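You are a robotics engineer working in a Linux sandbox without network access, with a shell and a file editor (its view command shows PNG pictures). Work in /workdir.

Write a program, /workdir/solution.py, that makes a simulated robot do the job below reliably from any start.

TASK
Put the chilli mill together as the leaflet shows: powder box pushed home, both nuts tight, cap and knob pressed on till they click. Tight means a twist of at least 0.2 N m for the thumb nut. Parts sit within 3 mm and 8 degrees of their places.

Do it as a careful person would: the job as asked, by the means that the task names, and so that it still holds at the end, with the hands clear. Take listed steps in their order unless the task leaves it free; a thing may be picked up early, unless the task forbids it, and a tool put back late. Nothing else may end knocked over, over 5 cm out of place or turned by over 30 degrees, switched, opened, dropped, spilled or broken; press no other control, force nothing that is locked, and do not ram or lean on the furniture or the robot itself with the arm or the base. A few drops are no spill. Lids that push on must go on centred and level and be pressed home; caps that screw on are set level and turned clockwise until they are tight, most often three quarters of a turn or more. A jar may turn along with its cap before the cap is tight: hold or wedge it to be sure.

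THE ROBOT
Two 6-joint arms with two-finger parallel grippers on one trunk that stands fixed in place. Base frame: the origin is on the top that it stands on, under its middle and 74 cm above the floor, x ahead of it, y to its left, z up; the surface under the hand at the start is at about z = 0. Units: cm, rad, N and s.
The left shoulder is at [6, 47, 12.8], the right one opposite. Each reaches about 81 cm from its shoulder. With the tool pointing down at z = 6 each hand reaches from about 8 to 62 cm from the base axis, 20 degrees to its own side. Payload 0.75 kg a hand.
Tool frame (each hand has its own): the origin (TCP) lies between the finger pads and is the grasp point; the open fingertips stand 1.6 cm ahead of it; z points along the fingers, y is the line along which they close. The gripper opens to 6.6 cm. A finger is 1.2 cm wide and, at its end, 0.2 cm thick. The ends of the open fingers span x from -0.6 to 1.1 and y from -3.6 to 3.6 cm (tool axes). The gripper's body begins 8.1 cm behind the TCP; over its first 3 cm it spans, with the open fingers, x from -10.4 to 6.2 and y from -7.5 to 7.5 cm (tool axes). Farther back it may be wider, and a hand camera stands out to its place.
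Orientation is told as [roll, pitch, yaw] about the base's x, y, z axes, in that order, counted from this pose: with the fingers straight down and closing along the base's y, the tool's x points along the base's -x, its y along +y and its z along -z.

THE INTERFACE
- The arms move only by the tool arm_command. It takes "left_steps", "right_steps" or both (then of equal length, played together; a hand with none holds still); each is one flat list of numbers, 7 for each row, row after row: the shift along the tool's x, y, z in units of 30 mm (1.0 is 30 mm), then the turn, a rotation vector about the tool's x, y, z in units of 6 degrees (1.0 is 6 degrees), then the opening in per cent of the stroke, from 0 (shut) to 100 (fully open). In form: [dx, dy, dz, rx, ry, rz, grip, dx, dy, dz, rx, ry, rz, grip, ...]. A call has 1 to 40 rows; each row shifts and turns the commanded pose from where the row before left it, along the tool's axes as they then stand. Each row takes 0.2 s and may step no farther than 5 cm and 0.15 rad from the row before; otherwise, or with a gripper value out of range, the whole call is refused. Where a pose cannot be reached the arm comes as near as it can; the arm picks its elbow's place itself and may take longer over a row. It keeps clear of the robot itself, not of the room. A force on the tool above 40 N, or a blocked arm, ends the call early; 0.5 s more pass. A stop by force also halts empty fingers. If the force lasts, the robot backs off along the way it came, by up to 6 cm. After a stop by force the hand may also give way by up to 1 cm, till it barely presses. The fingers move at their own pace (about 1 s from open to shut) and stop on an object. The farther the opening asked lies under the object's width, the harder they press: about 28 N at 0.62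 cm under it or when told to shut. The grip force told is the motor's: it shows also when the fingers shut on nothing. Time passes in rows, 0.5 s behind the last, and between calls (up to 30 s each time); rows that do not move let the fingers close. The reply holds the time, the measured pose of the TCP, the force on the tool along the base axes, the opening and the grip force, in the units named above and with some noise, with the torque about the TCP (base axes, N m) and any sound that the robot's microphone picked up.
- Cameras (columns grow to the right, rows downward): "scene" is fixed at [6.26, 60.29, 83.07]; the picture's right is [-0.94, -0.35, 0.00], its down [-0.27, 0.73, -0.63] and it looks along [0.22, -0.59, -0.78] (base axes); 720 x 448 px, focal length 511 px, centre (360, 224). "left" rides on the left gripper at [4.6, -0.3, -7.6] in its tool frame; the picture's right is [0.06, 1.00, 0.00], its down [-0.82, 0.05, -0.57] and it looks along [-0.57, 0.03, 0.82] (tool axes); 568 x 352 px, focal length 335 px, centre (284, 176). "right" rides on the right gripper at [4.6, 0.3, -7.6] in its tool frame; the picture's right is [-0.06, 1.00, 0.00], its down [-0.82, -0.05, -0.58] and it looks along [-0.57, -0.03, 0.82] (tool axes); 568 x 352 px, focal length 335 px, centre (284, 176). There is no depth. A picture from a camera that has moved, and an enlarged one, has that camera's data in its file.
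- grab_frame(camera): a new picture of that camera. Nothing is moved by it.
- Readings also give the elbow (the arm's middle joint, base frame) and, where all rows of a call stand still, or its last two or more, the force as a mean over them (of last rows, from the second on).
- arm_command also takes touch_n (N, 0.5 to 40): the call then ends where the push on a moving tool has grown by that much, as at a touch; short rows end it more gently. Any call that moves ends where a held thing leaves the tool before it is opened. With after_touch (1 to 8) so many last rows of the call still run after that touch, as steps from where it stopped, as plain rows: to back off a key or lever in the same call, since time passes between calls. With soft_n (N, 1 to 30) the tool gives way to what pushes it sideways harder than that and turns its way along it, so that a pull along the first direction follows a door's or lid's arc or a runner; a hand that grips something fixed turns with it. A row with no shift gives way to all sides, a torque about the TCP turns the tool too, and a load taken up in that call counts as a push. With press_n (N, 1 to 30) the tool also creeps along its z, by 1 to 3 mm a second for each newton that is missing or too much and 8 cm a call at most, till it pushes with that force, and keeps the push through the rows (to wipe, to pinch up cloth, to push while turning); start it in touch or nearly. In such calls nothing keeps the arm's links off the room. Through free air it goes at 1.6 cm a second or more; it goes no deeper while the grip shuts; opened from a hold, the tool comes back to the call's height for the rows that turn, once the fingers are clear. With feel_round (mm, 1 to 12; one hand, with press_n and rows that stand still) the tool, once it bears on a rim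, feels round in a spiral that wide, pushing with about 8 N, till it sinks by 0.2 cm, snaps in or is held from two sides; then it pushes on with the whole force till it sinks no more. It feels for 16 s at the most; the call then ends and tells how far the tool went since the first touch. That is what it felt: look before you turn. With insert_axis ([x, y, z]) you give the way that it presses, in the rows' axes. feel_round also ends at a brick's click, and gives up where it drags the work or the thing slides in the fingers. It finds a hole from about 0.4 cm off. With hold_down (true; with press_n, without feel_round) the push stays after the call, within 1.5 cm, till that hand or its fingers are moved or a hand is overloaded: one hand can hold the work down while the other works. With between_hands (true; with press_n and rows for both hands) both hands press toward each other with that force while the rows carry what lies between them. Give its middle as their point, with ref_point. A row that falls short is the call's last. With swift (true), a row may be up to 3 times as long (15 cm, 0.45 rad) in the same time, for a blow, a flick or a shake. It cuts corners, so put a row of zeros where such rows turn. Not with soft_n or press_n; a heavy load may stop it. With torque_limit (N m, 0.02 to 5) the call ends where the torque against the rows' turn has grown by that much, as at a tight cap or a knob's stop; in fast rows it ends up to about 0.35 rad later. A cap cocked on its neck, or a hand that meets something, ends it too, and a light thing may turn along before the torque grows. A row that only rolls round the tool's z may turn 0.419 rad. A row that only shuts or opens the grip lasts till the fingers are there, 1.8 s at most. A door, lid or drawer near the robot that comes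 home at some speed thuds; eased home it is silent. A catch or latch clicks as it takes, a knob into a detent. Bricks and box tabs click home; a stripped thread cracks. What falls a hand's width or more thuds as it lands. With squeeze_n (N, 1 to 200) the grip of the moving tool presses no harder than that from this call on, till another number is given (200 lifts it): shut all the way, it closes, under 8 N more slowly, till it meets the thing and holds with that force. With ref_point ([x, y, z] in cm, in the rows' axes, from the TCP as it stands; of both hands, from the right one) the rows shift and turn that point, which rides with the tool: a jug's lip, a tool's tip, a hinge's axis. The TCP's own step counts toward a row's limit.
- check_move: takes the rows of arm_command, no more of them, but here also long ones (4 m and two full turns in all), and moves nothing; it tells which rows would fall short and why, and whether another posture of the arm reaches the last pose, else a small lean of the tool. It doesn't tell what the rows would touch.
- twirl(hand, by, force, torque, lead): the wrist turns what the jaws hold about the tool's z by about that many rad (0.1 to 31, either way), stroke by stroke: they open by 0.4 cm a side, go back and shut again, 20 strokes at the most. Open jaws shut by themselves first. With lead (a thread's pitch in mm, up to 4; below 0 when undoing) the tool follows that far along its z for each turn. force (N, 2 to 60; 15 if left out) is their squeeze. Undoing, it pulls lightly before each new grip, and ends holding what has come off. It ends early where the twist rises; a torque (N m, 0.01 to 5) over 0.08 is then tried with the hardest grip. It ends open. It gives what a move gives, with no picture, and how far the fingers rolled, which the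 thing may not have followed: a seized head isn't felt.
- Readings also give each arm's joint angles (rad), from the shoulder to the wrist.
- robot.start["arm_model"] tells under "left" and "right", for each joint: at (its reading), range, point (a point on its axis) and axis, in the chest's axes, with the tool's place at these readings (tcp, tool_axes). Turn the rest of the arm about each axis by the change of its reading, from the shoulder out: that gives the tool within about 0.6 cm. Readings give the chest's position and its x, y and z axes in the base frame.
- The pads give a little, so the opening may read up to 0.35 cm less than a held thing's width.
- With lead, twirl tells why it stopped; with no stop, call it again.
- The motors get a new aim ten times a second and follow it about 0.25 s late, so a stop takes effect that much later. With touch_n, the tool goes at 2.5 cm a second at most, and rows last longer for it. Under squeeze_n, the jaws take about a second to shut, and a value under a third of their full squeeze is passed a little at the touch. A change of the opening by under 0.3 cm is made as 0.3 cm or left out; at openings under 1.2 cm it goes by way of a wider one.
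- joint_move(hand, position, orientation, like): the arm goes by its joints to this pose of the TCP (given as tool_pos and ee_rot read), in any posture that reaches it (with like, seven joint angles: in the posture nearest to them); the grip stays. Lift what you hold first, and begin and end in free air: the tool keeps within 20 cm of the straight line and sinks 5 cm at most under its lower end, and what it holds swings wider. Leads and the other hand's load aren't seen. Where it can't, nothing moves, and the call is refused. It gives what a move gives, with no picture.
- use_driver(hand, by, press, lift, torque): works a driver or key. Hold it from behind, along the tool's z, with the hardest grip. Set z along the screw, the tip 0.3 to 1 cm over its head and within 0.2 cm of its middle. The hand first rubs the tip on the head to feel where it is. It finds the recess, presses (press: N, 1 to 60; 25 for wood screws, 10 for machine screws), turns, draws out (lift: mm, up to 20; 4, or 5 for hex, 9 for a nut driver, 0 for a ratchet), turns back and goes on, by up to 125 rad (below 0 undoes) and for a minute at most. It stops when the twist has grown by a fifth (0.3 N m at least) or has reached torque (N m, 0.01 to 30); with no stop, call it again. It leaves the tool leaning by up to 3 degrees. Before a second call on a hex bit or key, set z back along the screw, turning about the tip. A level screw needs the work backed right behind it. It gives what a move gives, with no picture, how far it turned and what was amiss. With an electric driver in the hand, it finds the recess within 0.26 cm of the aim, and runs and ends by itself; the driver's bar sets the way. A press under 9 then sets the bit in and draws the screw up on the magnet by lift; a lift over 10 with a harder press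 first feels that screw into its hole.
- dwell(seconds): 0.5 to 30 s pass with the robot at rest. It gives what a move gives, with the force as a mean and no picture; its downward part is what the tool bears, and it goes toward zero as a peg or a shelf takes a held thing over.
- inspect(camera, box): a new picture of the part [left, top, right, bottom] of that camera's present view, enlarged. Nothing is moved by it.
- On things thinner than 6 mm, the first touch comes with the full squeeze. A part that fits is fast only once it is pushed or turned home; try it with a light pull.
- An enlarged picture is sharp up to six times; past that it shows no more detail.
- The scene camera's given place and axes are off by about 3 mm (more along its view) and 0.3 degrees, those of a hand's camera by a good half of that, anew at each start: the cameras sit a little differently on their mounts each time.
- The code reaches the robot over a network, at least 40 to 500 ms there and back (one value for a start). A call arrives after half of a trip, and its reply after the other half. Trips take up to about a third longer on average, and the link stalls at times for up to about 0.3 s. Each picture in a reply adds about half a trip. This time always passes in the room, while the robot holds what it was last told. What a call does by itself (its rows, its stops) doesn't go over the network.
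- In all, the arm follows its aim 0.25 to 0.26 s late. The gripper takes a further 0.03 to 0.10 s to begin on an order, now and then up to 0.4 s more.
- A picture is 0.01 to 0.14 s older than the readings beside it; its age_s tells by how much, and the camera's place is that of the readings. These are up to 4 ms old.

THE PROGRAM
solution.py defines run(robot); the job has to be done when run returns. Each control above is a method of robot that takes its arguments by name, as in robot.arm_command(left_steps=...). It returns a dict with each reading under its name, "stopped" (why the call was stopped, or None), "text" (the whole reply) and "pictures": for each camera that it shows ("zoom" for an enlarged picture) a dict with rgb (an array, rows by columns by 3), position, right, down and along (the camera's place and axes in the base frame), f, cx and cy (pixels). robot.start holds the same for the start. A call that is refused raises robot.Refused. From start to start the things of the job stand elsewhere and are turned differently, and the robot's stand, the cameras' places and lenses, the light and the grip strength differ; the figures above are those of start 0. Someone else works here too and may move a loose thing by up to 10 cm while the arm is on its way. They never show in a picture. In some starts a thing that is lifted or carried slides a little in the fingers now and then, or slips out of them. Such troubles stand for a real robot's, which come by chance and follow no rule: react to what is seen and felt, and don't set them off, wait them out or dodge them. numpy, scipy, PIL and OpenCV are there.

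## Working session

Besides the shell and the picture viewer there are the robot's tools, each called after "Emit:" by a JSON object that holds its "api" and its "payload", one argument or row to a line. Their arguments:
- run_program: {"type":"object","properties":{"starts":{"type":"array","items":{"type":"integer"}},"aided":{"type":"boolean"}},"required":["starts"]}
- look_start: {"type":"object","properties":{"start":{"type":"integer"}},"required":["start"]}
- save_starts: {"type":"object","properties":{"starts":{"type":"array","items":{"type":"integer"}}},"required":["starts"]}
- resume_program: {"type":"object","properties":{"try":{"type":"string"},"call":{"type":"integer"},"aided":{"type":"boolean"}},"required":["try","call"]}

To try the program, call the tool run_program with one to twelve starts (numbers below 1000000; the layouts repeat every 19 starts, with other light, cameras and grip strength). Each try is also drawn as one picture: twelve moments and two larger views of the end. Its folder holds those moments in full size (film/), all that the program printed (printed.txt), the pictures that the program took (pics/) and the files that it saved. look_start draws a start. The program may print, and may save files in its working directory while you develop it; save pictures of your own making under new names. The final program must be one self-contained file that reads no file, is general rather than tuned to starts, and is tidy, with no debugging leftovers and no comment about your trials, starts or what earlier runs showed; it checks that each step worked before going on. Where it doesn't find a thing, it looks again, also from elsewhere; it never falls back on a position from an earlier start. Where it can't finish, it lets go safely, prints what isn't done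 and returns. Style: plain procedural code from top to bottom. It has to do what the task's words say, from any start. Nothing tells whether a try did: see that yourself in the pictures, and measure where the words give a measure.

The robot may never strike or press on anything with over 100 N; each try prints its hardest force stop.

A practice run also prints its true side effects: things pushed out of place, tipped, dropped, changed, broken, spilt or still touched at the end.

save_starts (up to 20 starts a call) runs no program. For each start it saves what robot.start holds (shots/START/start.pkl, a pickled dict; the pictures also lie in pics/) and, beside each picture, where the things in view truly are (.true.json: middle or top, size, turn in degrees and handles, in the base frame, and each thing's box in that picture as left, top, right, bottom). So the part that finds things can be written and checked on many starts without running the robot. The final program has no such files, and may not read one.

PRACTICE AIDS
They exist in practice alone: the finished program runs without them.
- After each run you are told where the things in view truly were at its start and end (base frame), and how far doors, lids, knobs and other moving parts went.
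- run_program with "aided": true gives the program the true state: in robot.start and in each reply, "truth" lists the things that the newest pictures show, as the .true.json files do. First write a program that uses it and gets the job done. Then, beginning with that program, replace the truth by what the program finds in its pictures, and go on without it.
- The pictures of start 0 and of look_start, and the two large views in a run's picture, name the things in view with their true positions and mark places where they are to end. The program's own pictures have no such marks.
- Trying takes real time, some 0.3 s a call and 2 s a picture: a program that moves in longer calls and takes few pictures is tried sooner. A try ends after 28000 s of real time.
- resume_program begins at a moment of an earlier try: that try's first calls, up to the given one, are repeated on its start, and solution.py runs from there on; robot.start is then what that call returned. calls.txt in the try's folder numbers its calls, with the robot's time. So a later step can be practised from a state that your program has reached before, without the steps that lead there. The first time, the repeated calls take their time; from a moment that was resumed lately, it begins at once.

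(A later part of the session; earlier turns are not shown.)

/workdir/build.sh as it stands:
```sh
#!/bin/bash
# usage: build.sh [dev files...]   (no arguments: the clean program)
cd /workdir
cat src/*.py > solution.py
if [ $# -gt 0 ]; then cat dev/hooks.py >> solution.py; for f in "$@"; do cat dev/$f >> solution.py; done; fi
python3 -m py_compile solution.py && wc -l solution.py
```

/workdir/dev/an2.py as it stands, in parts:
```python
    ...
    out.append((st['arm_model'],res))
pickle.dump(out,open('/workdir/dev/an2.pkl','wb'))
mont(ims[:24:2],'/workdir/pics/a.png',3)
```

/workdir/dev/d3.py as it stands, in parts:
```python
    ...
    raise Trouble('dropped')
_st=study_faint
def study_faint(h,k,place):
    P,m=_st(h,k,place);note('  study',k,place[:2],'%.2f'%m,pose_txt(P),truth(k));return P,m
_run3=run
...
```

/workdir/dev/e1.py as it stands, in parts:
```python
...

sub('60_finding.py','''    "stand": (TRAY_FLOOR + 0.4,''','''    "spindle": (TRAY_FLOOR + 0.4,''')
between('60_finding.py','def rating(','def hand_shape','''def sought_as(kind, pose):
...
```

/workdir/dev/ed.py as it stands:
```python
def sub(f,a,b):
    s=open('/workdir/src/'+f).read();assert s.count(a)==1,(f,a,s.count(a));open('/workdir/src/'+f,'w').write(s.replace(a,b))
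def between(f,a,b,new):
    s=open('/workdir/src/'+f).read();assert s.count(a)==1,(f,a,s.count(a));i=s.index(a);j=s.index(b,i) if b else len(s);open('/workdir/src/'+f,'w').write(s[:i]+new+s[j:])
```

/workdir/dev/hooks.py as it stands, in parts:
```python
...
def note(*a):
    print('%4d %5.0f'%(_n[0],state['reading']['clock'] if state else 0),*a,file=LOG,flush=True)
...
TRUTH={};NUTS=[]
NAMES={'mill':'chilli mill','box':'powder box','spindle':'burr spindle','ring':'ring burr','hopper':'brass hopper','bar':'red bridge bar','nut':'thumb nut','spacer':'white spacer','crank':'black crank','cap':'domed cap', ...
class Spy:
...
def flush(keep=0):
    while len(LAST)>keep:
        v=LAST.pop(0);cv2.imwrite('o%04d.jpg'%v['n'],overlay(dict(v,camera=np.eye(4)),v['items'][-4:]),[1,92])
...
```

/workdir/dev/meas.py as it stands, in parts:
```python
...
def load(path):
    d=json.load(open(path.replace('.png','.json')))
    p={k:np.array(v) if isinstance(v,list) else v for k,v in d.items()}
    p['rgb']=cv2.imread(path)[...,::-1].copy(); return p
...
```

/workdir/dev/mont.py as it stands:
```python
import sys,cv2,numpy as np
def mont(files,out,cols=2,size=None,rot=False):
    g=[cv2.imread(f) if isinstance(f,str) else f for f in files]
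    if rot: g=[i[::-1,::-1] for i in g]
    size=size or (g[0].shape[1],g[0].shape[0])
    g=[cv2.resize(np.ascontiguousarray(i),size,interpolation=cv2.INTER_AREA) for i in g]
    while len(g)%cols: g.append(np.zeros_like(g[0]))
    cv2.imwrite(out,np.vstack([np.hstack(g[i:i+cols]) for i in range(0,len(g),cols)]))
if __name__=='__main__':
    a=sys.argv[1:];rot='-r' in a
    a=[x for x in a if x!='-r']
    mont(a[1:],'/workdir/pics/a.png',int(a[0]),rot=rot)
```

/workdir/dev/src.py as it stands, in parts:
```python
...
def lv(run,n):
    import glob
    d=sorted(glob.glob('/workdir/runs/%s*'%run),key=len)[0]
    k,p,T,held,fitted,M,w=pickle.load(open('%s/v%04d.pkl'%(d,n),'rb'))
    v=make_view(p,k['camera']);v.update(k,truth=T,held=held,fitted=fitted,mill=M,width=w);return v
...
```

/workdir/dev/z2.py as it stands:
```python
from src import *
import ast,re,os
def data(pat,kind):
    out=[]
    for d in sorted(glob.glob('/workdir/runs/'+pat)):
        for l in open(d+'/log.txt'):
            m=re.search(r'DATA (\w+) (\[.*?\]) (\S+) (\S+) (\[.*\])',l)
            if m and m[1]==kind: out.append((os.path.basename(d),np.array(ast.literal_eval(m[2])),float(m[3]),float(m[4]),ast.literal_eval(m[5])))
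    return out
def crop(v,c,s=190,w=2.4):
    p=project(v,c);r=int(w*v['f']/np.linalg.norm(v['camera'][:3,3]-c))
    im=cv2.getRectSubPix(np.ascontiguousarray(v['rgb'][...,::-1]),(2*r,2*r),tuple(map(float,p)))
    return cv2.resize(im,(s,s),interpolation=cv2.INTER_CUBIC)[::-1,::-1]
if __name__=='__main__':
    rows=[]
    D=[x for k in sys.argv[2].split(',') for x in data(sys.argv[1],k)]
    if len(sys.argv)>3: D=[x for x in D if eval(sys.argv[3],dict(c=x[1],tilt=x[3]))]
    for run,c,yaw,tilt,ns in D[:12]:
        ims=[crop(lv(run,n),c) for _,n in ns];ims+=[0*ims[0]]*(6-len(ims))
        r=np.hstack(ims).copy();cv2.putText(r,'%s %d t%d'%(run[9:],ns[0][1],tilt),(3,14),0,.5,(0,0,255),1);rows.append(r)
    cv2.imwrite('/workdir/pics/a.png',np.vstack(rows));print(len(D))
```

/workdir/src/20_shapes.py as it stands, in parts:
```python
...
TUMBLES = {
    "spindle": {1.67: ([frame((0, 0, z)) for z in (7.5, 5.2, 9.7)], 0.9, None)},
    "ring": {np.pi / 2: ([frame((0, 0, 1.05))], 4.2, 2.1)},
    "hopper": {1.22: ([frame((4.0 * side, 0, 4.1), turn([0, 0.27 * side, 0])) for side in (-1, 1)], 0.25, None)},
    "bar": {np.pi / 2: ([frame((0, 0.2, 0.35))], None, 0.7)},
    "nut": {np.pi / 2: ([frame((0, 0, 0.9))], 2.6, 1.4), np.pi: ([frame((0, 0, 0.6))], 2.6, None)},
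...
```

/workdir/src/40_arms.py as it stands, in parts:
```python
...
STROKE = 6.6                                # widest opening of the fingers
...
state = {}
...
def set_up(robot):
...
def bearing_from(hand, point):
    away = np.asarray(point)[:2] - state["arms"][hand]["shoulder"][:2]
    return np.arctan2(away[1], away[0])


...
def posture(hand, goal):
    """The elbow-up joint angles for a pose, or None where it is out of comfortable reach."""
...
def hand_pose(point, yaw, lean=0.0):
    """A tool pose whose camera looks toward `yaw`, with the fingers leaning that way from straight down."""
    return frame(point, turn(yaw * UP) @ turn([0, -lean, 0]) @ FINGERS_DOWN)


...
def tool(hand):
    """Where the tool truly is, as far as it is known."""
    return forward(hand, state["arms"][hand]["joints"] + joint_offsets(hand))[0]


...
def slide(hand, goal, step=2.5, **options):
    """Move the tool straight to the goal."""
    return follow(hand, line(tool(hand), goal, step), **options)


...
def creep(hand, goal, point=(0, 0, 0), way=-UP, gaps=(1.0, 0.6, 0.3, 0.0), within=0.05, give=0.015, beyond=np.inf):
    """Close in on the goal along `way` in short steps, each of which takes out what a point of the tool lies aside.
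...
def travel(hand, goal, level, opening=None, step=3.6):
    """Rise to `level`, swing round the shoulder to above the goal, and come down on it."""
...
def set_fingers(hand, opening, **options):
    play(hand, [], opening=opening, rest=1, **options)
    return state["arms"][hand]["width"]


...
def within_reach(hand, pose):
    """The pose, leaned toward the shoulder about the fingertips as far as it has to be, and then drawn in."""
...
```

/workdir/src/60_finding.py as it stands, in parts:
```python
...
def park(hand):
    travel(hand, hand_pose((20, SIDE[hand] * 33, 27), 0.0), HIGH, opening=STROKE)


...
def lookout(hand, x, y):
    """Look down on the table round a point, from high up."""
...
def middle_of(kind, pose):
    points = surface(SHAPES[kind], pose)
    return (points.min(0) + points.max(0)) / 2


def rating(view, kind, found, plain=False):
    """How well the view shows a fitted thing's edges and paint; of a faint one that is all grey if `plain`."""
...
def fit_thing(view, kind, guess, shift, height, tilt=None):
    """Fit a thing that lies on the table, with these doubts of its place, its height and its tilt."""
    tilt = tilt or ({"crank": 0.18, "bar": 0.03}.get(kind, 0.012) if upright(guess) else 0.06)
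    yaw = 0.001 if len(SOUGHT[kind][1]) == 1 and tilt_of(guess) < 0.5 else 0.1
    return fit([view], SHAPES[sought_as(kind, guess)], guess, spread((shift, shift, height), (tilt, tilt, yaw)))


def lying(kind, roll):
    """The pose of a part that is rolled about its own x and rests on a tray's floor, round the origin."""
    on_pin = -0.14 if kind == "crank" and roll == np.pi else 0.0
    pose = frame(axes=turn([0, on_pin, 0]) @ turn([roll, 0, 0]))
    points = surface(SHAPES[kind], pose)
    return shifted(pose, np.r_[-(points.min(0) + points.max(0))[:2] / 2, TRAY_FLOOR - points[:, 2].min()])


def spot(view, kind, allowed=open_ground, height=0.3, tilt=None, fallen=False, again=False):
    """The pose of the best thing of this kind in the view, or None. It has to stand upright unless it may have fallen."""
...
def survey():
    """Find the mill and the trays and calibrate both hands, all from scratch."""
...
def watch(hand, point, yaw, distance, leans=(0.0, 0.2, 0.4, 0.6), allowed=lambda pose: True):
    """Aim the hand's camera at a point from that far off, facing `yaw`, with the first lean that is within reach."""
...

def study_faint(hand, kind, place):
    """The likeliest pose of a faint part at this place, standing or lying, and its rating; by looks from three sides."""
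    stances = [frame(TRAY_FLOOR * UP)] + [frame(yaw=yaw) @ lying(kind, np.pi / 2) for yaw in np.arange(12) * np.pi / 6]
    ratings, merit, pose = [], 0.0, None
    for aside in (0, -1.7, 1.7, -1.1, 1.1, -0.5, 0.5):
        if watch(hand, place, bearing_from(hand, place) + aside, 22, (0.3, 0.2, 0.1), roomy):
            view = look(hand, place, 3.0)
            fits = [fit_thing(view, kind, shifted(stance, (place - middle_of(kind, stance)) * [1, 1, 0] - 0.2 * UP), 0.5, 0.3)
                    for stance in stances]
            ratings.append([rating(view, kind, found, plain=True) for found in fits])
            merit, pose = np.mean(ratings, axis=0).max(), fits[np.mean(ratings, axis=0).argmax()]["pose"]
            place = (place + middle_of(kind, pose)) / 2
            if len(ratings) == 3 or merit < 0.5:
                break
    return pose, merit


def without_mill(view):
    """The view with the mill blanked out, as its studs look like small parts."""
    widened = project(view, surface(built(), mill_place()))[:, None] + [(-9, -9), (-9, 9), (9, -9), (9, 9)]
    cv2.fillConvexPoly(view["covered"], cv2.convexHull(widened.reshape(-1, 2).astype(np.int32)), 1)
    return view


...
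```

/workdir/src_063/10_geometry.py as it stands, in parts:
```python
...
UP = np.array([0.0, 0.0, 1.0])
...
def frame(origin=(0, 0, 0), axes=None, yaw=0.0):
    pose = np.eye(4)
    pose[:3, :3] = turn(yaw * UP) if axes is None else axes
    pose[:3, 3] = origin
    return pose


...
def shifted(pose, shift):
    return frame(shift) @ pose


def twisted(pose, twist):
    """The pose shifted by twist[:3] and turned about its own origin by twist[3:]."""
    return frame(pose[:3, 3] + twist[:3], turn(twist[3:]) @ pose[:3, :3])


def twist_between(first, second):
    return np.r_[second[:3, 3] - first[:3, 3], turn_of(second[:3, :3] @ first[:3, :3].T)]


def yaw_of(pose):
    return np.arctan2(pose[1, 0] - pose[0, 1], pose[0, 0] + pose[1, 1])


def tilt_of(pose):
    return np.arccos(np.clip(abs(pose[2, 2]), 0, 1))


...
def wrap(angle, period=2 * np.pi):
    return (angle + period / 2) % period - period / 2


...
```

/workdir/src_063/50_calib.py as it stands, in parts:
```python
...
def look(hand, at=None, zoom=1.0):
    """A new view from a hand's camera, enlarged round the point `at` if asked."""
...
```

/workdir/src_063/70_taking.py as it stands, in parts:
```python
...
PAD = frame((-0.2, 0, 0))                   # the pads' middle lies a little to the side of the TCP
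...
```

```bash
cd /workdir && cp -r src src_066 && cat src/10_geometry.py | sed -n 1,86p | grep -n "def " && python3 - <<'EOF'
import sys;sys.path.insert(0,'/workdir/dev')
from ed import *
between('60_finding.py','def study_faint(','def without_mill(','''def stances_for(kind, yaw):
    """The poses in which a part may rest, round the origin. The crank lies along this yaw, and may lie aslant."""
    if kind == "crank":
        return [frame(yaw=yaw + half_turn) @ lying(kind, roll)
                for roll in (0.0, -0.45, 0.45, *TUMBLES[kind]) for half_turn in (0, np.pi)]
    return [frame(yaw=yaw) @ lying(kind, roll)
            for roll in (0.0, *TUMBLES[kind]) for yaw in np.arange(12 if roll % np.pi else 1) * np.pi / 6]


def study(hand, kind, place, yaw=0.0):
    """How a part lies at this place, by close looks from three sides; tells its likeliest pose and the rating of that."""
    stances = [(kind, stance) for stance in stances_for(kind, yaw)] + [("cap", lying("cap", 0.0))] * (kind == "spacer")
    zoom, height = (2.0, 0.7) if kind == "crank" else (3.0, 0.35)
    poses, ratings = [], []
    for aside in (0, -1.7, 1.7, -1.1, 1.1, -0.5, 0.5):
        if watch(hand, place, bearing_from(hand, place) + aside, 22, (0.3, 0.2, 0.1), roomy):
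            view = look(hand, place, zoom)
            fits = [fit_thing(view, taken_for, shifted(stance, place * [1, 1, 0]), 0.55, height) for taken_for, stance in stances]
            poses.append([found["pose"] for found in fits])
            ratings.append([rating(view, taken_for, found, plain=True) for (taken_for, _), found in zip(stances, fits)])
            best = np.mean(ratings, axis=0).argmax()
            place = (place + middle_of(stances[best][0], poses[-1][best])) / 2
            if len(ratings) == 3 or np.mean(ratings, axis=0)[best] < 0.5:
                break
    if not ratings or stances[best][0] != kind:
        return None, 0.0
    pose = poses[0][best]
    return twisted(pose, np.mean([twist_between(pose, each[best]) for each in poses], axis=0)), np.mean(ratings, axis=0)[best]


''')
sub('60_finding.py','study_faint(hand, kind, place)','study(hand, kind, place)')
EOF
cat > dev/d4.py <<'EOF'
# data for the study of the crank and the nut
def truth_at(h,kind,at):
    for d in ((0,0),(0,10),(0,-10),(-10,0),(10,0)):
        lookout(h,at[0]+d[0],at[1]+d[1])
        if kind=='nut':
            ts=[t for t in NUTS if np.linalg.norm(np.array(t['centre'][:2])-OTHER[0])>2] if OTHER else NUTS[:1]
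            if ts: return ts[0]
        elif TRUTH[NAMES[kind]]['n']==_n[0]: return TRUTH[NAMES[kind]]
OTHER=[]
def gather(h,kind,t):
    c=np.array(t['centre']);lookout(h,*c[:2]);ns=[('far',_n[0])];look(h,c,3.0);ns.append(('zoom',_n[0]));k=0
    for aside in (0,-1.7,1.7,-1.1,1.1,-.5,.5):
        if k<3 and watch(h,c,bearing_from(h,c)+aside,22,(.3,.2,.1),roomy): look(h,c,2.0 if kind=='crank' else 3.0);ns.append(('side',_n[0]));k+=1
    note('DATA',kind,t['centre'],t['yaw'],t['tilt'],ns)
def run(robot):
    robot=Spy(robot);set_up(robot);h='right'
    rng=np.random.default_rng(int(abs(robot.start['left_tool_pos'][1])*100))
    survey();park('left');tray=state['things']['right tray'][:2,3]
    for kind,count in (('crank',CRANKS),('nut',NUTN)):
        try:
            for k in range(count):
                t=truth_at(h,kind,tray)
                if t is None: break
                if kind=='nut' and not OTHER: OTHER.append(np.array([n for n in NUTS if n is not t][0]['centre'][:2]))
                gather(h,kind,t)
                if k==count-1: break
                c=np.array(t['centre']);b=bearing_from(h,c)
                yaw=b+wrap(np.radians(t['yaw'])-b,np.pi) if kind=='crank' or 45<t['tilt']<135 else b
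                lookout(h,*c[:2]);P=spot(look(h),kind,lambda s:np.linalg.norm((s-c)[:,:2],axis=1)<2.5,fallen=True,again=True)
                if P is not None: c=np.r_[middle_of(kind,P)[:2],c[2]]
                g=within_reach(h,hand_pose((*c[:2],max(t['foot_top_z'][0],.4)+(1.75 if kind=='crank' else 1.9)),yaw)@PAD)
                travel(h,within_reach(h,shifted(g,5*UP)),15,opening=5);creep(h,g,gaps=(2.5,1,.4,0));w=set_fingers(h,0,squeeze_n=200);note('  regrasp',w)
                slide(h,shifted(tool(h),4*UP),1.0)
                at=tray+rng.uniform((-7,-7),(3,7))
                g=hand_pose((*at,rng.uniform(12,20)),bearing_from(h,at)+rng.uniform(-1.5,1.5),rng.uniform(0,.6))
                if posture(h,g) is None: g=hand_pose((*at,18),bearing_from(h,at))
                travel(h,g,12);set_fingers(h,STROKE)
        except Exception: note(traceback.format_exc())
    flush()
CRANKS=5;NUTN=5
EOF
sed -i 's/^_st=study_faint/_st=study/; s/^def study_faint(h,k,place):/def study(h,k,place,*a):/; s/P,m=_st(h,k,place);/P,m=_st(h,k,place,*a);/' dev/d3.py
./build.sh d4.py
```

```text
6:def turn(vector):
10:def turn_of(matrix):
14:def frame(origin=(0, 0, 0), axes=None, yaw=0.0):
21:def inverse(pose):
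25:def carry(pose, points):
29:def shifted(pose, shift):
33:def twisted(pose, twist):
38:def twist_between(first, second):
42:def yaw_of(pose):
46:def tilt_of(pose):
50:def upright(pose):
54:def wrap(angle, period=2 * np.pi):
58:def heading(angle):
62:def unit(vector):
66:def cross_matrix(v):
70:def square_up(axes):
75:def lever(arm):
82:def spread(shift, angle):
2486 solution.py
```

Emit:
{"api": "run_program", "payload": {
  "starts": [124,136,152,140,128],
  "aided": true
}}

```text
start 124: the program ran to its end; ended at 174 s after 112 calls; force stops 1, the hardest at 45 N; side effects: none; picture: runs/067_start124/film.png
truly, at the start (base frame, cm): chilli mill middle [31.2, 9.6, 7.9], turned -27.0 degrees; powder box middle [24.2, 30.3, 2.4], turned -93.0 degrees; burr spindle middle [38.2, 26.9, 7.5], turned -93.0 degrees; ring burr middle [24.1, 42.3, 1.5], turned -93.0 degrees; brass hopper middle [36.5, 40.0, 2.8], turned -93.0 degrees; red bridge bar middle [40.0, -16.0, 1.6], turned -90.0 degrees; white spacer middle [24.0, -24.0, 1.4], turned -90.0 degrees; black crank middle [40.4, -34.4, 1.8], turned 171.0 degrees; thumb nut middle [24.0, -11.0, 1.1], turned -90.0 degrees; thumb nut middle [24.0, -17.5, 1.1], turned -90.0 degrees; domed cap middle [24.0, -30.0, 1.4], turned -90.0 degrees; wooden crank knob middle [33.5, -29.0, 2.2], turned -90.0 degrees; crank tray middle [31.5, -21.0, 0.7], turned -90.0 degrees; burr tray middle [30.8, 37.4, 1.2], turned -93.0 degrees; leaflet middle [58.6, 8.0, 13.3], turned -91.0 degrees
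truly, at the end (base frame, cm): chilli mill middle [31.3, 13.2, 7.9], turned -16.0 degrees; powder box middle [24.2, 30.3, 2.4], turned -93.0 degrees; burr spindle middle [38.2, 26.9, 7.5], turned -93.0 degrees; ring burr middle [24.1, 42.3, 1.5], turned -93.0 degrees; brass hopper middle [36.5, 40.0, 2.8], turned -93.0 degrees; red bridge bar middle [36.3, -3.2, 1.6], turned -106.0 degrees; white spacer middle [31.2, 1.8, 1.3], turned -3.0 degrees; black crank middle [32.1, -19.8, 1.8], turned 165.0 degrees; thumb nut middle [21.8, 6.4, 1.1], turned -105.0 degrees; thumb nut middle [28.7, -23.6, 1.1], turned 145.0 degrees; domed cap middle [16.7, -0.8, 1.3], turned 158.0 degrees; wooden crank knob middle [26.1, -9.0, 1.6], turned 136.0 degrees; burr tray middle [30.8, 37.4, 1.2], turned -93.0 degrees; crank tray middle [25.7, -9.1, 0.7], turned -106.0 degrees

start 136: the program ran to its end; ended at 409 s after 229 calls; force stops 6, the hardest at 60 N; side effects: none; picture: runs/067_start136/film.png
truly, at the start (base frame, cm): chilli mill middle [31.1, 2.4, 7.9], turned -57.0 degrees; powder box middle [26.1, 24.9, 2.4], turned -90.0 degrees; burr spindle middle [40.2, 22.3, 7.5], turned -90.0 degrees; ring burr middle [25.2, 36.9, 1.5], turned -90.0 degrees; brass hopper middle [37.7, 35.3, 2.8], turned -90.0 degrees; red bridge bar middle [40.0, -21.0, 1.6], turned -90.0 degrees; white spacer middle [24.0, -29.0, 1.4], turned -90.0 degrees; black crank middle [32.9, -25.5, 2.1], turned 30.0 degrees; thumb nut middle [24.0, -16.0, 1.1], turned -90.0 degrees; thumb nut middle [24.0, -22.5, 1.1], turned -90.0 degrees; domed cap middle [24.0, -35.0, 1.4], turned -90.0 degrees; wooden crank knob middle [33.5, -34.0, 2.2], turned -90.0 degrees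; crank tray middle [31.5, -26.0, 0.7], turned -90.0 degrees; burr tray middle [32.2, 32.4, 1.2], turned -90.0 degrees; leaflet middle [57.5, 3.5, 13.3], turned -90.0 degrees
truly, at the end (base frame, cm): chilli mill middle [31.1, 2.4, 7.9], turned -57.0 degrees; powder box middle [26.1, 24.9, 2.4], turned -90.0 degrees; burr spindle middle [40.2, 22.3, 7.5], turned -90.0 degrees; ring burr middle [25.2, 36.9, 1.5], turned -90.0 degrees; brass hopper middle [37.7, 35.3, 2.8], turned -90.0 degrees; red bridge bar middle [40.0, -21.0, 1.6], turned -90.0 degrees; white spacer middle [24.1, -29.0, 1.4], turned -90.0 degrees; black crank middle [32.1, -31.6, 1.8], turned 25.0 degrees; thumb nut middle [26.1, -25.6, 1.1], turned -31.0 degrees; thumb nut middle [24.0, -22.5, 1.1], turned -90.0 degrees; domed cap middle [24.1, -35.0, 1.4], turned -90.0 degrees; wooden crank knob middle [33.7, -33.9, 2.2], turned -91.0 degrees; crank tray middle [31.6, -26.0, 0.7], turned -90.0 degrees; burr tray middle [32.2, 32.4, 1.2], turned -90.0 degrees; leaflet middle [57.5, 3.5, 13.3], turned -90.0 degrees; top lunch tin middle [15.5, -68.5, 2.3], turned -90.0 degrees

start 152: the program ran to its end; ended at 424 s after 239 calls; force stops 4, the hardest at 58 N; side effects: none; picture: runs/067_start152/film.png
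truly, at the start (base frame, cm): chilli mill middle [30.4, 2.6, 7.9], turned 81.0 degrees; powder box middle [30.0, 23.4, 2.4], turned -91.0 degrees; burr spindle middle [44.1, 20.7, 7.5], turned -91.0 degrees; ring burr middle [29.3, 35.4, 1.5], turned -91.0 degrees; brass hopper middle [41.7, 33.8, 2.8], turned -91.0 degrees; red bridge bar middle [45.1, -20.5, 1.6], turned -89.0 degrees; white spacer middle [29.3, -28.8, 1.4], turned -89.0 degrees; black crank middle [39.5, -37.9, 2.1], turned 162.0 degrees; thumb nut middle [29.0, -15.8, 1.1], turned -89.0 degrees; thumb nut middle [29.1, -22.3, 1.1], turned -89.0 degrees; domed cap middle [29.4, -34.8, 1.4], turned -89.0 degrees; wooden crank knob middle [38.9, -33.6, 2.2], turned -89.0 degrees; crank tray middle [36.7, -25.6, 0.7], turned -89.0 degrees; burr tray middle [36.2, 30.8, 1.2], turned -91.0 degrees; leaflet middle [62.7, 1.4, 13.3], turned -90.0 degrees
truly, at the end (base frame, cm): chilli mill middle [30.4, 2.6, 7.9], turned 81.0 degrees; powder box middle [30.0, 23.4, 2.4], turned -91.0 degrees; burr spindle middle [44.1, 20.7, 7.5], turned -91.0 degrees; ring burr middle [29.3, 35.4, 1.5], turned -91.0 degrees; brass hopper middle [41.7, 33.8, 2.8], turned -91.0 degrees; red bridge bar middle [45.1, -20.4, 1.6], turned -89.0 degrees; white spacer middle [29.3, -28.8, 1.4], turned -89.0 degrees; black crank middle [39.4, -38.6, 1.8], turned 167.0 degrees; thumb nut middle [40.1, -29.5, 1.1], turned -15.0 degrees; thumb nut middle [29.2, -22.3, 1.1], turned -89.0 degrees; domed cap middle [29.5, -34.8, 1.4], turned -89.0 degrees; wooden crank knob middle [36.2, -35.3, 1.6], turned -123.0 degrees; crank tray middle [36.8, -25.6, 0.7], turned -89.0 degrees; burr tray middle [36.2, 30.8, 1.2], turned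 -91.0 degrees; leaflet middle [62.7, 1.4, 13.3], turned -90.0 degrees

start 140: the program ran to its end; ended at 494 s after 244 calls; force stops 3, the hardest at 54 N; side effects: none; picture: runs/067_start140/film.png
truly, at the start (base frame, cm): chilli mill middle [36.8, -6.8, 7.9], turned -92.0 degrees; powder box middle [31.2, 12.2, 2.4], turned -90.0 degrees; burr spindle middle [45.3, 9.8, 7.5], turned -90.0 degrees; ring burr middle [30.2, 24.2, 1.5], turned -90.0 degrees; brass hopper middle [42.7, 22.8, 2.8], turned -90.0 degrees; red bridge bar middle [45.0, -31.0, 1.6], turned -90.0 degrees; white spacer middle [29.0, -39.0, 1.4], turned -90.0 degrees; black crank middle [48.3, -46.6, 2.5], turned 1.0 degrees; thumb nut middle [29.0, -26.0, 1.1], turned -90.0 degrees; thumb nut middle [29.0, -32.5, 1.1], turned -90.0 degrees; domed cap middle [29.0, -45.0, 1.4], turned -90.0 degrees; wooden crank knob middle [38.5, -44.0, 2.2], turned -90.0 degrees; crank tray middle [36.5, -36.0, 0.7], turned -90.0 degrees; burr tray middle [37.2, 19.8, 1.2], turned -90.0 degrees; leaflet middle [63.4, -7.0, 13.3], turned -92.0 degrees
truly, at the end (base frame, cm): chilli mill middle [36.8, -6.8, 7.9], turned -92.0 degrees; powder box middle [31.2, 12.2, 2.4], turned -90.0 degrees; burr spindle middle [45.3, 9.8, 7.5], turned -90.0 degrees; ring burr middle [30.2, 24.2, 1.5], turned -90.0 degrees; brass hopper middle [42.7, 22.8, 2.8], turned -90.0 degrees; red bridge bar middle [44.9, -31.4, 1.6], turned -88.0 degrees; white spacer middle [29.2, -41.1, 1.4], turned -53.0 degrees; black crank middle [32.8, -37.2, 1.8], turned 89.0 degrees; thumb nut middle [23.9, -48.8, 1.7], turned -88.0 degrees; thumb nut middle [28.9, -33.4, 1.1], turned -88.0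 degrees; domed cap middle [29.3, -45.9, 1.4], turned -88.0 degrees; top lunch tin middle [20.5, -78.5, 2.3], turned -90.0 degrees; crank tray middle [36.6, -36.6, 0.7], turned -88.0 degrees; rice tin middle [6.5, -78.5, 2.3], turned -90.0 degrees; burr tray middle [37.2, 19.8, 1.2], turned -90.0 degrees

start 128: the program ran to its end; ended at 455 s after 255 calls; force stops 1, the hardest at 41 N; side effects: ml crank was dropped, not set down; picture: runs/067_start128/film.png
truly, at the start (base frame, cm): chilli mill middle [37.4, 4.2, 7.9], turned -102.0 degrees; powder box middle [25.3, 25.3, 2.4], turned -92.0 degrees; burr spindle middle [39.3, 22.3, 7.5], turned -92.0 degrees; brass hopper middle [37.3, 35.4, 2.8], turned -92.0 degrees; red bridge bar middle [40.0, -21.0, 1.6], turned -90.0 degrees; white spacer middle [24.0, -29.0, 1.4], turned -90.0 degrees; black crank middle [34.9, -43.3, 2.4], turned -110.0 degrees; thumb nut middle [24.0, -16.0, 1.1], turned -90.0 degrees; thumb nut middle [24.0, -22.5, 1.1], turned -90.0 degrees; domed cap middle [24.0, -35.0, 1.4], turned -90.0 degrees; wooden crank knob middle [33.5, -34.0, 2.2], turned -90.0 degrees; crank tray middle [31.5, -26.0, 0.7], turned -90.0 degrees; leaflet middle [57.6, 3.2, 13.3], turned -90.0 degrees; burr tray middle [31.7, 32.6, 1.2], turned -92.0 degrees
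truly, at the end (base frame, cm): chilli mill middle [37.4, 4.2, 7.9], turned -102.0 degrees; powder box middle [25.3, 25.3, 2.4], turned -92.0 degrees; burr spindle middle [39.3, 22.3, 7.5], turned -92.0 degrees; ring burr middle [24.8, 37.3, 1.5], turned -92.0 degrees; brass hopper middle [37.3, 35.4, 2.8], turned -92.0 degrees; red bridge bar middle [35.3, -36.3, 0.8], turned -112.0 degrees; white spacer middle [18.2, -47.8, 0.9], turned 146.0 degrees; black crank middle [33.9, -21.7, 1.4], turned 157.0 degrees; thumb nut middle [34.8, -28.2, 1.1], turned 36.0 degrees; thumb nut middle [25.1, -22.5, 1.1], turned -173.0 degrees; domed cap middle [22.6, -36.9, 1.4], turned 174.0 degrees; wooden crank knob middle [25.1, -36.6, 2.1], turned 123.0 degrees; crank tray middle [30.3, -25.7, 0.7], turned -109.0 degrees; burr tray middle [31.7, 32.6, 1.2], turned -92.0 degrees; leaflet middle [59.0, 3.8, 13.3], turned -86.0 degrees; top lunch tin middle [15.5, -68.5, 2.3], turned -90.0 degrees
```

```bash
cd /workdir && tail -n +22 runs/067_start124/log.txt | cut -c1-200 | tail -32; echo; grep -v "mill" runs/067_start128/log.txt | cut -c1-170 | tail -40
```

```text
  59    97   regrasp 2.5
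  62   104    ! arm_command {} ['heard: thud'] None
  67   110 DATA nut [21.8, 6.4, 1.1] -105.0 0 [('far', 66), ('zoom', 67)]
  70   112   spot nut (22.0 6.5 1.8 roll -3.14 pitch 0.00 xyaw 0) 0.0:1.94 1.6:1.68 3.1:1.95 [([21.8, 6.4, 1.1], -105.0, 0), ([28.7, -23.6, 1.1], 145.0, 0)]
  74   119   regrasp 0.0
  82   130 DATA nut [21.8, 6.4, 1.1] -105.0 0 [('far', 81), ('zoom', 82)]
  85   132   spot nut (21.8 6.4 0.6 roll -0.00 pitch -0.00 xyaw -0) 0.0:1.96 1.6:1.72 3.1:1.93 [([21.8, 6.4, 1.1], -105.0, 0), ([28.7, -23.6, 1.1], 145.0, 0)]
  89   139   regrasp 0.0
  97   153 DATA nut [21.8, 6.4, 1.1] -105.0 0 [('far', 96), ('zoom', 97)]
 100   154   spot nut (22.0 6.4 0.4 roll 0.00 pitch -0.00 xyaw 0) 0.0:2.06 1.6:1.73 3.1:2.03 [([21.8, 6.4, 1.1], -105.0, 0), ([28.7, -23.6, 1.1], 145.0, 0)]
 104   161   regrasp 0.0
 112   173 DATA nut [21.8, 6.4, 1.1] -105.0 0 [('far', 111), ('zoom', 112)]

   6     8     fits 0.33/s5.0 0.38/s8.5 0.68/s37.1
  32    53 DATA crank [34.9, -43.3, 2.4] -110.0 13 [('far', 25), ('zoom', 26), ('side', 28), ('side', 30), ('side', 32)]
  35    58   spot crank (33.2 -46.0 1.0 roll -0.35 pitch 0.06 xyaw 65) 0.0:1.74 1.6:0.92 -1.6:1.15 3.1:1.63 ([34.9, -43.3, 2.4], -110.0, 13, [0.0, 4.7], '@35')
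  43    70    ! arm_command {} ['stopped in row 1 (right hand): force passed its limit at 41 N (the readings are from after the stop); cp is no'] 'stopped in row 1 (right
  45    73   regrasp 1.93
  48    78    ! arm_command {} ['heard: thud'] None
  59   101 DATA crank [28.1, -22.6, 2.0] -128.0 24 [('far', 52), ('zoom', 53), ('side', 55), ('side', 57), ('side', 59)]
  62   108   spot crank (30.0 -20.2 0.8 roll 0.40 pitch -0.02 xyaw -128) 0.0:2.62 1.6:0.98 -1.6:0.96 3.1:1.69 ([28.1, -22.6, 2.0], -128.0, 24, [0.4, 3.7], '@62')
  71   120   regrasp 1.98
  74   125    ! arm_command {} ['heard: thud'] None
  85   149 DATA crank [26.9, -20.9, 1.4] -105.0 90 [('far', 78), ('zoom', 79), ('side', 81), ('side', 83), ('side', 85)]
  88   155   spot crank (28.5 -17.9 1.3 roll 1.60 pitch -0.03 xyaw -105) 0.0:1.49 1.6:1.81 -1.6:1.35 3.1:1.20 ([26.9, -20.9, 1.4], -105.0, 90, [0.4, 2.4], '@88')
  98   171   regrasp 0.61
 101   177    ! arm_command {} ['heard: thud'] None
 112   199 DATA crank [31.2, -18.2, 1.4] 157.0 140 [('far', 105), ('zoom', 106), ('side', 108), ('side', 110), ('side', 112)]
 115   202   spot crank (34.1 -19.2 2.0 roll -3.13 pitch 0.13 xyaw 153) 0.0:1.52 1.6:1.10 -1.6:0.94 3.1:1.52 ([31.2, -18.2, 1.4], 157.0, 140, [-0.4, 3.3], '@115')
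 125   216   regrasp 1.58
 128   220    ! arm_command {} ['heard: thud'] None
 139   242 DATA crank [33.8, -21.7, 1.4] 157.0 90 [('far', 132), ('zoom', 133), ('side', 135), ('side', 137), ('side', 139)]
 150   266 DATA nut [18.9, -29.8, 1.1] 45.0 180 [('far', 143), ('zoom', 144), ('side', 146), ('side', 148), ('side', 150)]
 153   272   spot nut (17.6 -31.9 1.8 roll -3.14 pitch 0.00 xyaw -0) 0.0:1.73 1.6:1.67 3.1:1.88 [([18.9, -29.8, 1.1], 45.0, 180), ([18.1, -32.0, 1.7], 95.0, 149)]
 160   282   regrasp 2.5
 163   288    ! arm_command {} ['heard: thud'] None
 174   315 DATA nut [18.9, -29.8, 1.1] 44.0 180 [('far', 167), ('zoom', 168), ('side', 170), ('side', 172), ('side', 174)]
 177   321   spot nut (18.6 -30.0 1.6 roll 3.14 pitch -0.01 xyaw -0) 0.0:1.97 1.6:1.78 3.1:2.15 [([18.9, -29.8, 1.1], 44.0, 180), ([25.1, -22.5, 1.1], -173.0, 180)]
 187   334   regrasp 2.45
 190   338    ! arm_command {} ['heard: thud'] None
 201   362 DATA nut [29.4, -28.5, 1.1] 65.0 180 [('far', 194), ('zoom', 195), ('side', 197), ('side', 199), ('side', 201)]
 204   368   spot nut (29.0 -28.5 1.8 roll 3.14 pitch -0.00 xyaw 0) 0.0:1.97 1.6:1.85 3.1:2.11 [([29.4, -28.5, 1.1], 65.0, 180), ([25.1, -22.5, 1.1], -173.0, 180)]
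 214   380   regrasp 2.48
 217   385    ! arm_command {} ['heard: thud'] None
 228   408 DATA nut [26.9, -29.9, 1.1] 15.0 180 [('far', 221), ('zoom', 222), ('side', 224), ('side', 226), ('side', 228)]
 231   414   spot nut (26.4 -29.8 1.8 roll -3.14 pitch 0.00 xyaw 0) 0.0:1.96 1.6:1.73 3.1:1.99 [([26.9, -29.9, 1.1], 15.0, 180), ([25.1, -22.5, 1.1], -173.0, 180)]
 241   426   regrasp 2.48
 244   431    ! arm_command {} ['heard: thud'] None
 255   454 DATA nut [34.8, -28.2, 1.1] 36.0 180 [('far', 248), ('zoom', 249), ('side', 251), ('side', 253), ('side', 255)]
```

View /workdir/runs/067_start124/film.png

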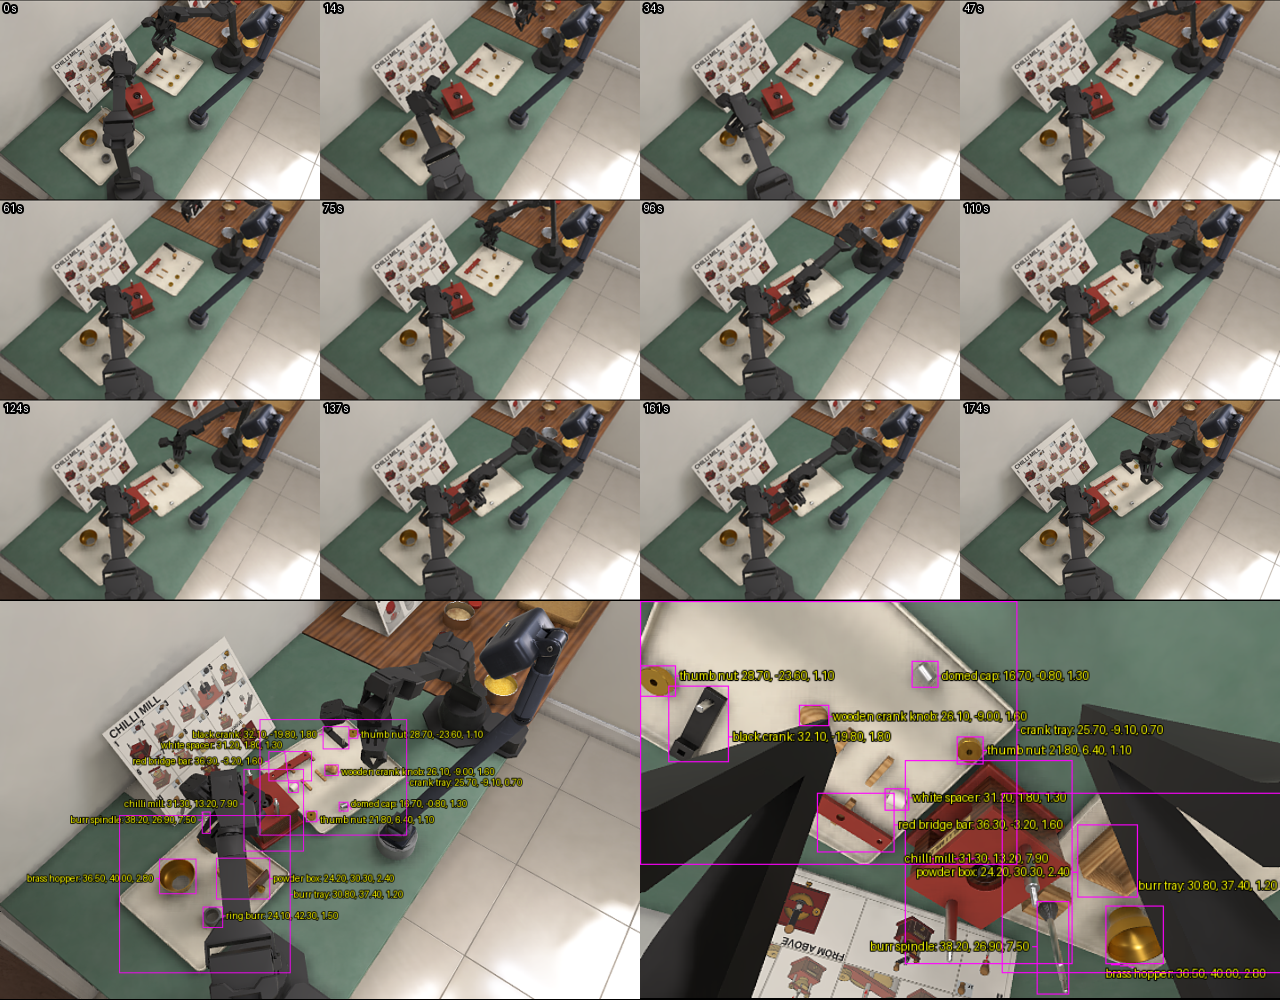

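```bash
cd /workdir && grep -v "mill\|fits" runs/067_start124/log.txt | head -22 | cut -c1-220; cd dev; python3 - <<'EOF'
from src import *
import os
for run in ('067_start124','067_start128'):
    last=None
    for f in sorted(glob.glob('/workdir/runs/%s/v*.pkl'%run)):
        k,p,T,*_=pickle.load(open(f,'rb'))
        t=T.get('crank tray');l=T.get('leaflet')
        s=(t['centre'],t['yaw'],l and l['centre']) if t else None
        if s!=last: print(run,f[-8:-4],s,t and t['n'])
        last=s
EOF
```

```text
  32    56 DATA crank [40.4, -34.4, 1.8] 171.0 0 [('far', 25), ('zoom', 26), ('side', 28), ('side', 30), ('side', 32)]
  35    61   spot crank (43.5 -35.2 0.8 roll -0.03 pitch 0.01 xyaw 170) 0.0:2.19 1.6:1.35 -1.6:1.09 3.1:1.99 ([40.4, -34.4, 1.8], 171.0, 0, [0.4, 3.1], '@35')
  41    75   regrasp 2.41
  43    78    ! arm_command {} ['heard: thud', 'stopped in row 11 (right hand): force passed its limit at 45 N (the readings are from after the stop); cp is n'] 'stopped in row 11 (right hand): the force on the tool pass
  43    80 Traceback (most recent call last):
  File "solution.py", line 2483, in run
    travel(h,g,12);set_fingers(h,STROKE)
    ~~~~~~^^^^^^^^
  File "solution.py", line 847, in travel
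    raise Trouble("the %s arm was stopped on its way: %s" % (hand, reply["stopped"]))
<run_path>.Trouble: the right arm was stopped on its way: stopped in row 11 (right hand): the force on the tool passed its limit at 45 N (the readings are from after the stop); the commanded pose is now the measured one

  48    85 DATA nut [21.8, 6.4, 1.1] -108.0 0 [('far', 47), ('zoom', 48)]
  51    87   spot nut (20.4 4.0 0.3 roll 0.00 pitch 0.00 xyaw -0) 0.0:1.83 1.6:1.63 3.1:1.77 [([21.8, 6.4, 1.1], -108.0, 0), ([20.5, 4.3, 1.1], -108.0, 0)]
  59    97   regrasp 2.5
  62   104    ! arm_command {} ['heard: thud'] None
  67   110 DATA nut [21.8, 6.4, 1.1] -105.0 0 [('far', 66), ('zoom', 67)]
  70   112   spot nut (22.0 6.5 1.8 roll -3.14 pitch 0.00 xyaw 0) 0.0:1.94 1.6:1.68 3.1:1.95 [([21.8, 6.4, 1.1], -105.0, 0), ([28.7, -23.6, 1.1], 145.0, 0)]
  74   119   regrasp 0.0
  82   130 DATA nut [21.8, 6.4, 1.1] -105.0 0 [('far', 81), ('zoom', 82)]
  85   132   spot nut (21.8 6.4 0.6 roll -0.00 pitch -0.00 xyaw -0) 0.0:1.96 1.6:1.72 3.1:1.93 [([21.8, 6.4, 1.1], -105.0, 0), ([28.7, -23.6, 1.1], 145.0, 0)]
  89   139   regrasp 0.0
067_start124 0000 ([31.5, -21.0, 0.7], -90.0, [58.6, 8.0, 13.3]) 0
067_start124 0045 ([25.7, -9.1, 0.7], -106.0, [58.6, 8.0, 13.3]) 45
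067_start128 0000 ([31.5, -26.0, 0.7], -90.0, [57.6, 3.2, 13.3]) 0
067_start128 0130 ([30.3, -25.7, 0.7], -109.0, [59.0, 3.8, 13.3]) 130
```

```bash
cd /workdir/dev && cat > b8.py <<'EOF'
from z2 import *
import src
kind=sys.argv[1];out=[]
RAT=[];_r=src.rating
def rating(v,k,f,plain=False):
    r=_r(v,k,f,plain);RAT.append(r);return r
src.rating=rating
rng=np.random.default_rng(0)
for run,c,yaw,tilt,ns in data(sys.argv[2] if len(sys.argv)>2 else '067*',kind):
    V=[lv(run,n) for t,n in ns if t=='side'];k=len(V)
    if not V: continue
    src.watch=lambda *a:len(V)>0;src.look=lambda *a:V.pop(0);src.bearing_from=lambda *a:0;RAT.clear()
    pose,m=study('right',kind,c+np.r_[rng.normal(size=2)*.3,0],np.radians(yaw)+rng.normal()*.05);ax=np.degrees(yaw_of(pose));t=np.degrees(tilt_of(pose))
    R=np.array(RAT).reshape(-1,len(stances_for(kind,0)));M=R.mean(0)
    ok=abs(t-tilt)<9 and (kind=='nut' and not 30<tilt<150 or abs(wrap(ax-yaw,360 if kind=='crank' else 180))<10)
    print(run[9:],ns[0][1],'t%d'%tilt,'ok ' if ok else 'BAD','t%d y%d'%(t,wrap(ax-yaw,360)),'%.2f'%m,(middle_of(kind,pose)-c).round(1),M if kind=='crank' else (R[:,0],R[:,-1],M[1:-1].max().round(2)),flush=True)
EOF
(OMP_NUM_THREADS=1 python3 b8.py nut > /tmp/b5s.txt 2>&1 &) ; OMP_NUM_THREADS=1 python3 b8.py crank > /tmp/b5c.txt 2>&1; sleep 3; cat /tmp/b5s.txt /tmp/b5c.txt | sed 's/array//g; s/np.float64//'
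```

```text
128 143 t180 BAD t0 y-108 1.83 [-0.5 -0.1 -0.1] (([1.52, 1.76, 1.82]), ([1.48, 2.01, 1.98]), (1.46))
128 167 t180 BAD t0 y150 2.37 [-0.5 -0.1 -0.1] (([2.1 , 2.11, 2.1 ]), ([2.32, 2.39, 2.4 ]), (1.56))
128 194 t180 BAD t1 y142 2.37 [-0.5  0.  -0. ] (([2.09, 2.11, 2.25]), ([2.45, 2.37, 2.3 ]), (1.54))
128 221 t180 BAD t0 y-152 2.40 [-0.5 -0.1  0. ] (([2.12, 2.17, 2.18]), ([2.38, 2.38, 2.44]), (1.58))
128 248 t180 BAD t0 y-153 2.35 [-0.5 -0.  -0. ] (([2.11, 2.12, 2.19]), ([2.35, 2.28, 2.41]), (1.54))
136 123 t0 ok  t0 y89 2.49 [0.7 0.1 0. ] (([2.35, 2.54, 2.59]), ([2.18, 2.4 , 2.44]), (1.5))
136 150 t90 ok  t89 y-178 2.01 [ 0.5 -0.2  0.2] (([0.79, 1.12, 1.42]), ([0.82, 1.41, 1.77]), (2.01))
136 174 t0 ok  t0 y-159 2.53 [0.7 0.  0.1] (([2.48, 2.51, 2.61]), ([2.29, 2.33, 2.45]), (1.69))
136 197 t180 BAD t0 y-78 2.08 [ 0.6  0.  -0. ] (([2.03, 2.16, 1.65]), ([2.18, 2.28, 1.77]), (1.48))
136 222 t180 BAD t1 y-163 2.32 [ 0.5 -0.   0. ] (([2.15, 2.03, 2.25]), ([2.36, 2.21, 2.39]), (1.54))
140 135 t0 ok  t0 y90 2.32 [ 0.4 -0.2  0.1] (([2.34, 2.08, 2.56]), ([2.21, 2.17, 2.35]), (1.65))
140 160 t180 BAD t1 y-12 2.36 [ 0.3 -0.4 -0.1] (([2.13, 2.2 , 2.24]), ([2.37, 2.39, 2.33]), (1.55))
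140 187 t0 ok  t0 y11 2.42 [ 0.4 -0.4  0.1] (([2.29, 2.62, 2.36]), ([2.4 , 2.42, 2.23]), (1.56))
140 212 t13 ok  t11 y17 2.35 [ 0.4 -0.6  0.2] (([1.27, 1.27, 1.29]), ([2.29, 2.38, 2.38]), (1.62))
140 237 t90 ok  t88 y0 1.95 [ 0.2 -0.2  0.3] (([1.16, 0.66, 0.72]), ([1.51, 0.71, 0.72]), (1.95))
152 128 t0 ok  t0 y89 2.13 [-0.1  0.2  0.1] (([2.31, 1.52, 2.55]), ([2.2 , 1.6 , 2.46]), (1.47))
152 155 t180 BAD t0 y95 1.85 [ 0.   0.3 -0.1] (([1.7 , 2.05, 1.39]), ([1.85, 2.22, 1.49]), (1.36))
152 180 t0 ok  t0 y170 2.48 [-0.1  0.3  0.1] (([2.57, 2.42, 2.46]), ([2.39, 2.22, 2.39]), (1.53))
152 205 t180 BAD t0 y-117 2.35 [-0.2  0.4  0. ] (([2.13, 2.08, 2.17]), ([2.36, 2.29, 2.41]), (1.67))
152 232 t180 BAD t1 y-161 2.43 [-0.1  0.3 -0. ] (([2.17, 2.08, 2.27]), ([2.46, 2.37, 2.46]), (1.61))
124 25 t0 ok  t0 y0 2.03 [-0.2  0.1  0. ] [2.03 1.56 1.84 1.41 2.03 1.37 1.22 1.09 1.14 1.05 1.54 1.29]
128 25 t13 ok  t13 y0 1.89 [-0.4  0.3 -0.3] [1.88 1.1  1.7  1.09 1.89 1.07 0.69 0.68 0.87 0.72 0.94 1.19]
128 52 t24 ok  t16 y-1 1.77 [-0.1 -0.3  0.1] [1.77 1.25 1.72 1.24 1.76 1.48 1.05 0.98 1.11 0.98 1.12 1.39]
128 78 t90 ok  t89 y0 1.93 [-0.5 -0.2  0.2] [1.43 1.06 1.24 1.63 1.52 1.18 1.93 1.3  1.2  1.32 1.44 1.36]
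128 105 t140 BAD t32 y-1 1.43 [ 0.1  0.3 -0.1] [1.27 1.28 1.43 1.01 0.99 1.41 0.74 1.06 0.95 0.7  1.18 1.37]
128 132 t90 ok  t89 y0 1.88 [-0.3  0.5  0.3] [1.12 0.96 1.26 0.73 1.02 1.31 1.08 1.07 1.88 1.23 0.96 1.04]
136 25 t26 ok  t25 y0 1.70 [ 0.3  0.1 -0.1] [1.62 1.02 1.11 1.05 1.7  1.24 0.88 0.83 1.02 0.87 1.12 1.11]
136 49 t0 ok  t0 y0 1.91 [ 0.6 -0.1 -0. ] [1.91 1.39 1.89 1.38 1.91 1.27 1.26 0.94 1.27 0.96 1.49 1.36]
136 70 t0 ok  t0 y0 1.90 [ 0.6 -0.  -0. ] [1.9  1.23 1.9  1.31 1.9  1.27 1.24 1.03 1.26 0.99 1.47 1.34]
136 91 t0 ok  t0 y0 1.90 [ 0.6 -0.  -0. ] [1.9  1.24 1.89 1.3  1.9  1.26 1.25 0.98 1.22 0.96 1.45 1.31]
136 112 t0 ok  t0 y0 1.89 [ 0.6 -0.  -0. ] [1.89 1.24 1.88 1.34 1.88 1.26 1.22 0.93 1.25 0.98 1.47 1.3 ]
140 25 t9 ok  t9 y0 2.18 [ 0.3 -0.5 -0.1] [2.18 1.37 2.18 1.34 2.18 1.33 1.35 0.89 1.17 1.02 1.79 1.44]
140 48 t9 ok  t8 y0 2.17 [ 0.4 -0.5 -0. ] [2.16 1.37 2.17 1.47 2.16 1.3  1.29 0.89 1.23 1.03 1.78 1.47]
140 72 t10 ok  t9 y0 2.00 [ 0.3 -0.3  0.1] [2.   1.37 2.   1.26 1.84 1.35 1.03 0.95 0.74 0.98 1.39 1.29]
140 97 t7 ok  t6 y0 2.12 [ 0.3 -0.3 -0.1] [2.12 1.37 2.12 1.48 2.   1.47 1.24 0.95 0.98 1.08 1.72 1.68]
140 124 t0 ok  t0 y0 2.15 [ 0.3 -0.4 -0. ] [2.15 1.51 2.15 1.46 1.96 1.56 1.22 1.03 1.14 1.12 1.74 1.59]
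152 25 t32 ok  t33 y0 1.87 [-0.2 -0.1 -0.1] [1.38 0.89 1.28 0.94 1.87 1.02 1.08 0.92 1.05 0.93 1.1  1.06]
152 48 t30 ok  t30 y0 1.81 [-0.2 -0.  -0. ] [1.79 0.82 1.49 0.97 1.81 1.08 1.11 0.9  1.07 0.97 1.13 1.  ]
152 71 t0 ok  t0 y0 2.04 [-0.1  0.4  0.1] [2.04 1.47 2.04 1.44 2.04 1.46 1.25 1.09 1.15 1.06 1.63 1.38]
152 94 t0 ok  t0 y0 2.03 [-0.2  0.4  0.1] [2.03 1.21 1.88 1.43 2.03 1.41 1.24 1.07 1.14 1.06 1.63 1.36]
152 117 t0 ok  t0 y0 2.06 [-0.2  0.4  0.1] [2.06 1.57 2.06 1.4  2.   1.41 1.25 1.07 1.12 1.04 1.52 1.36]
```

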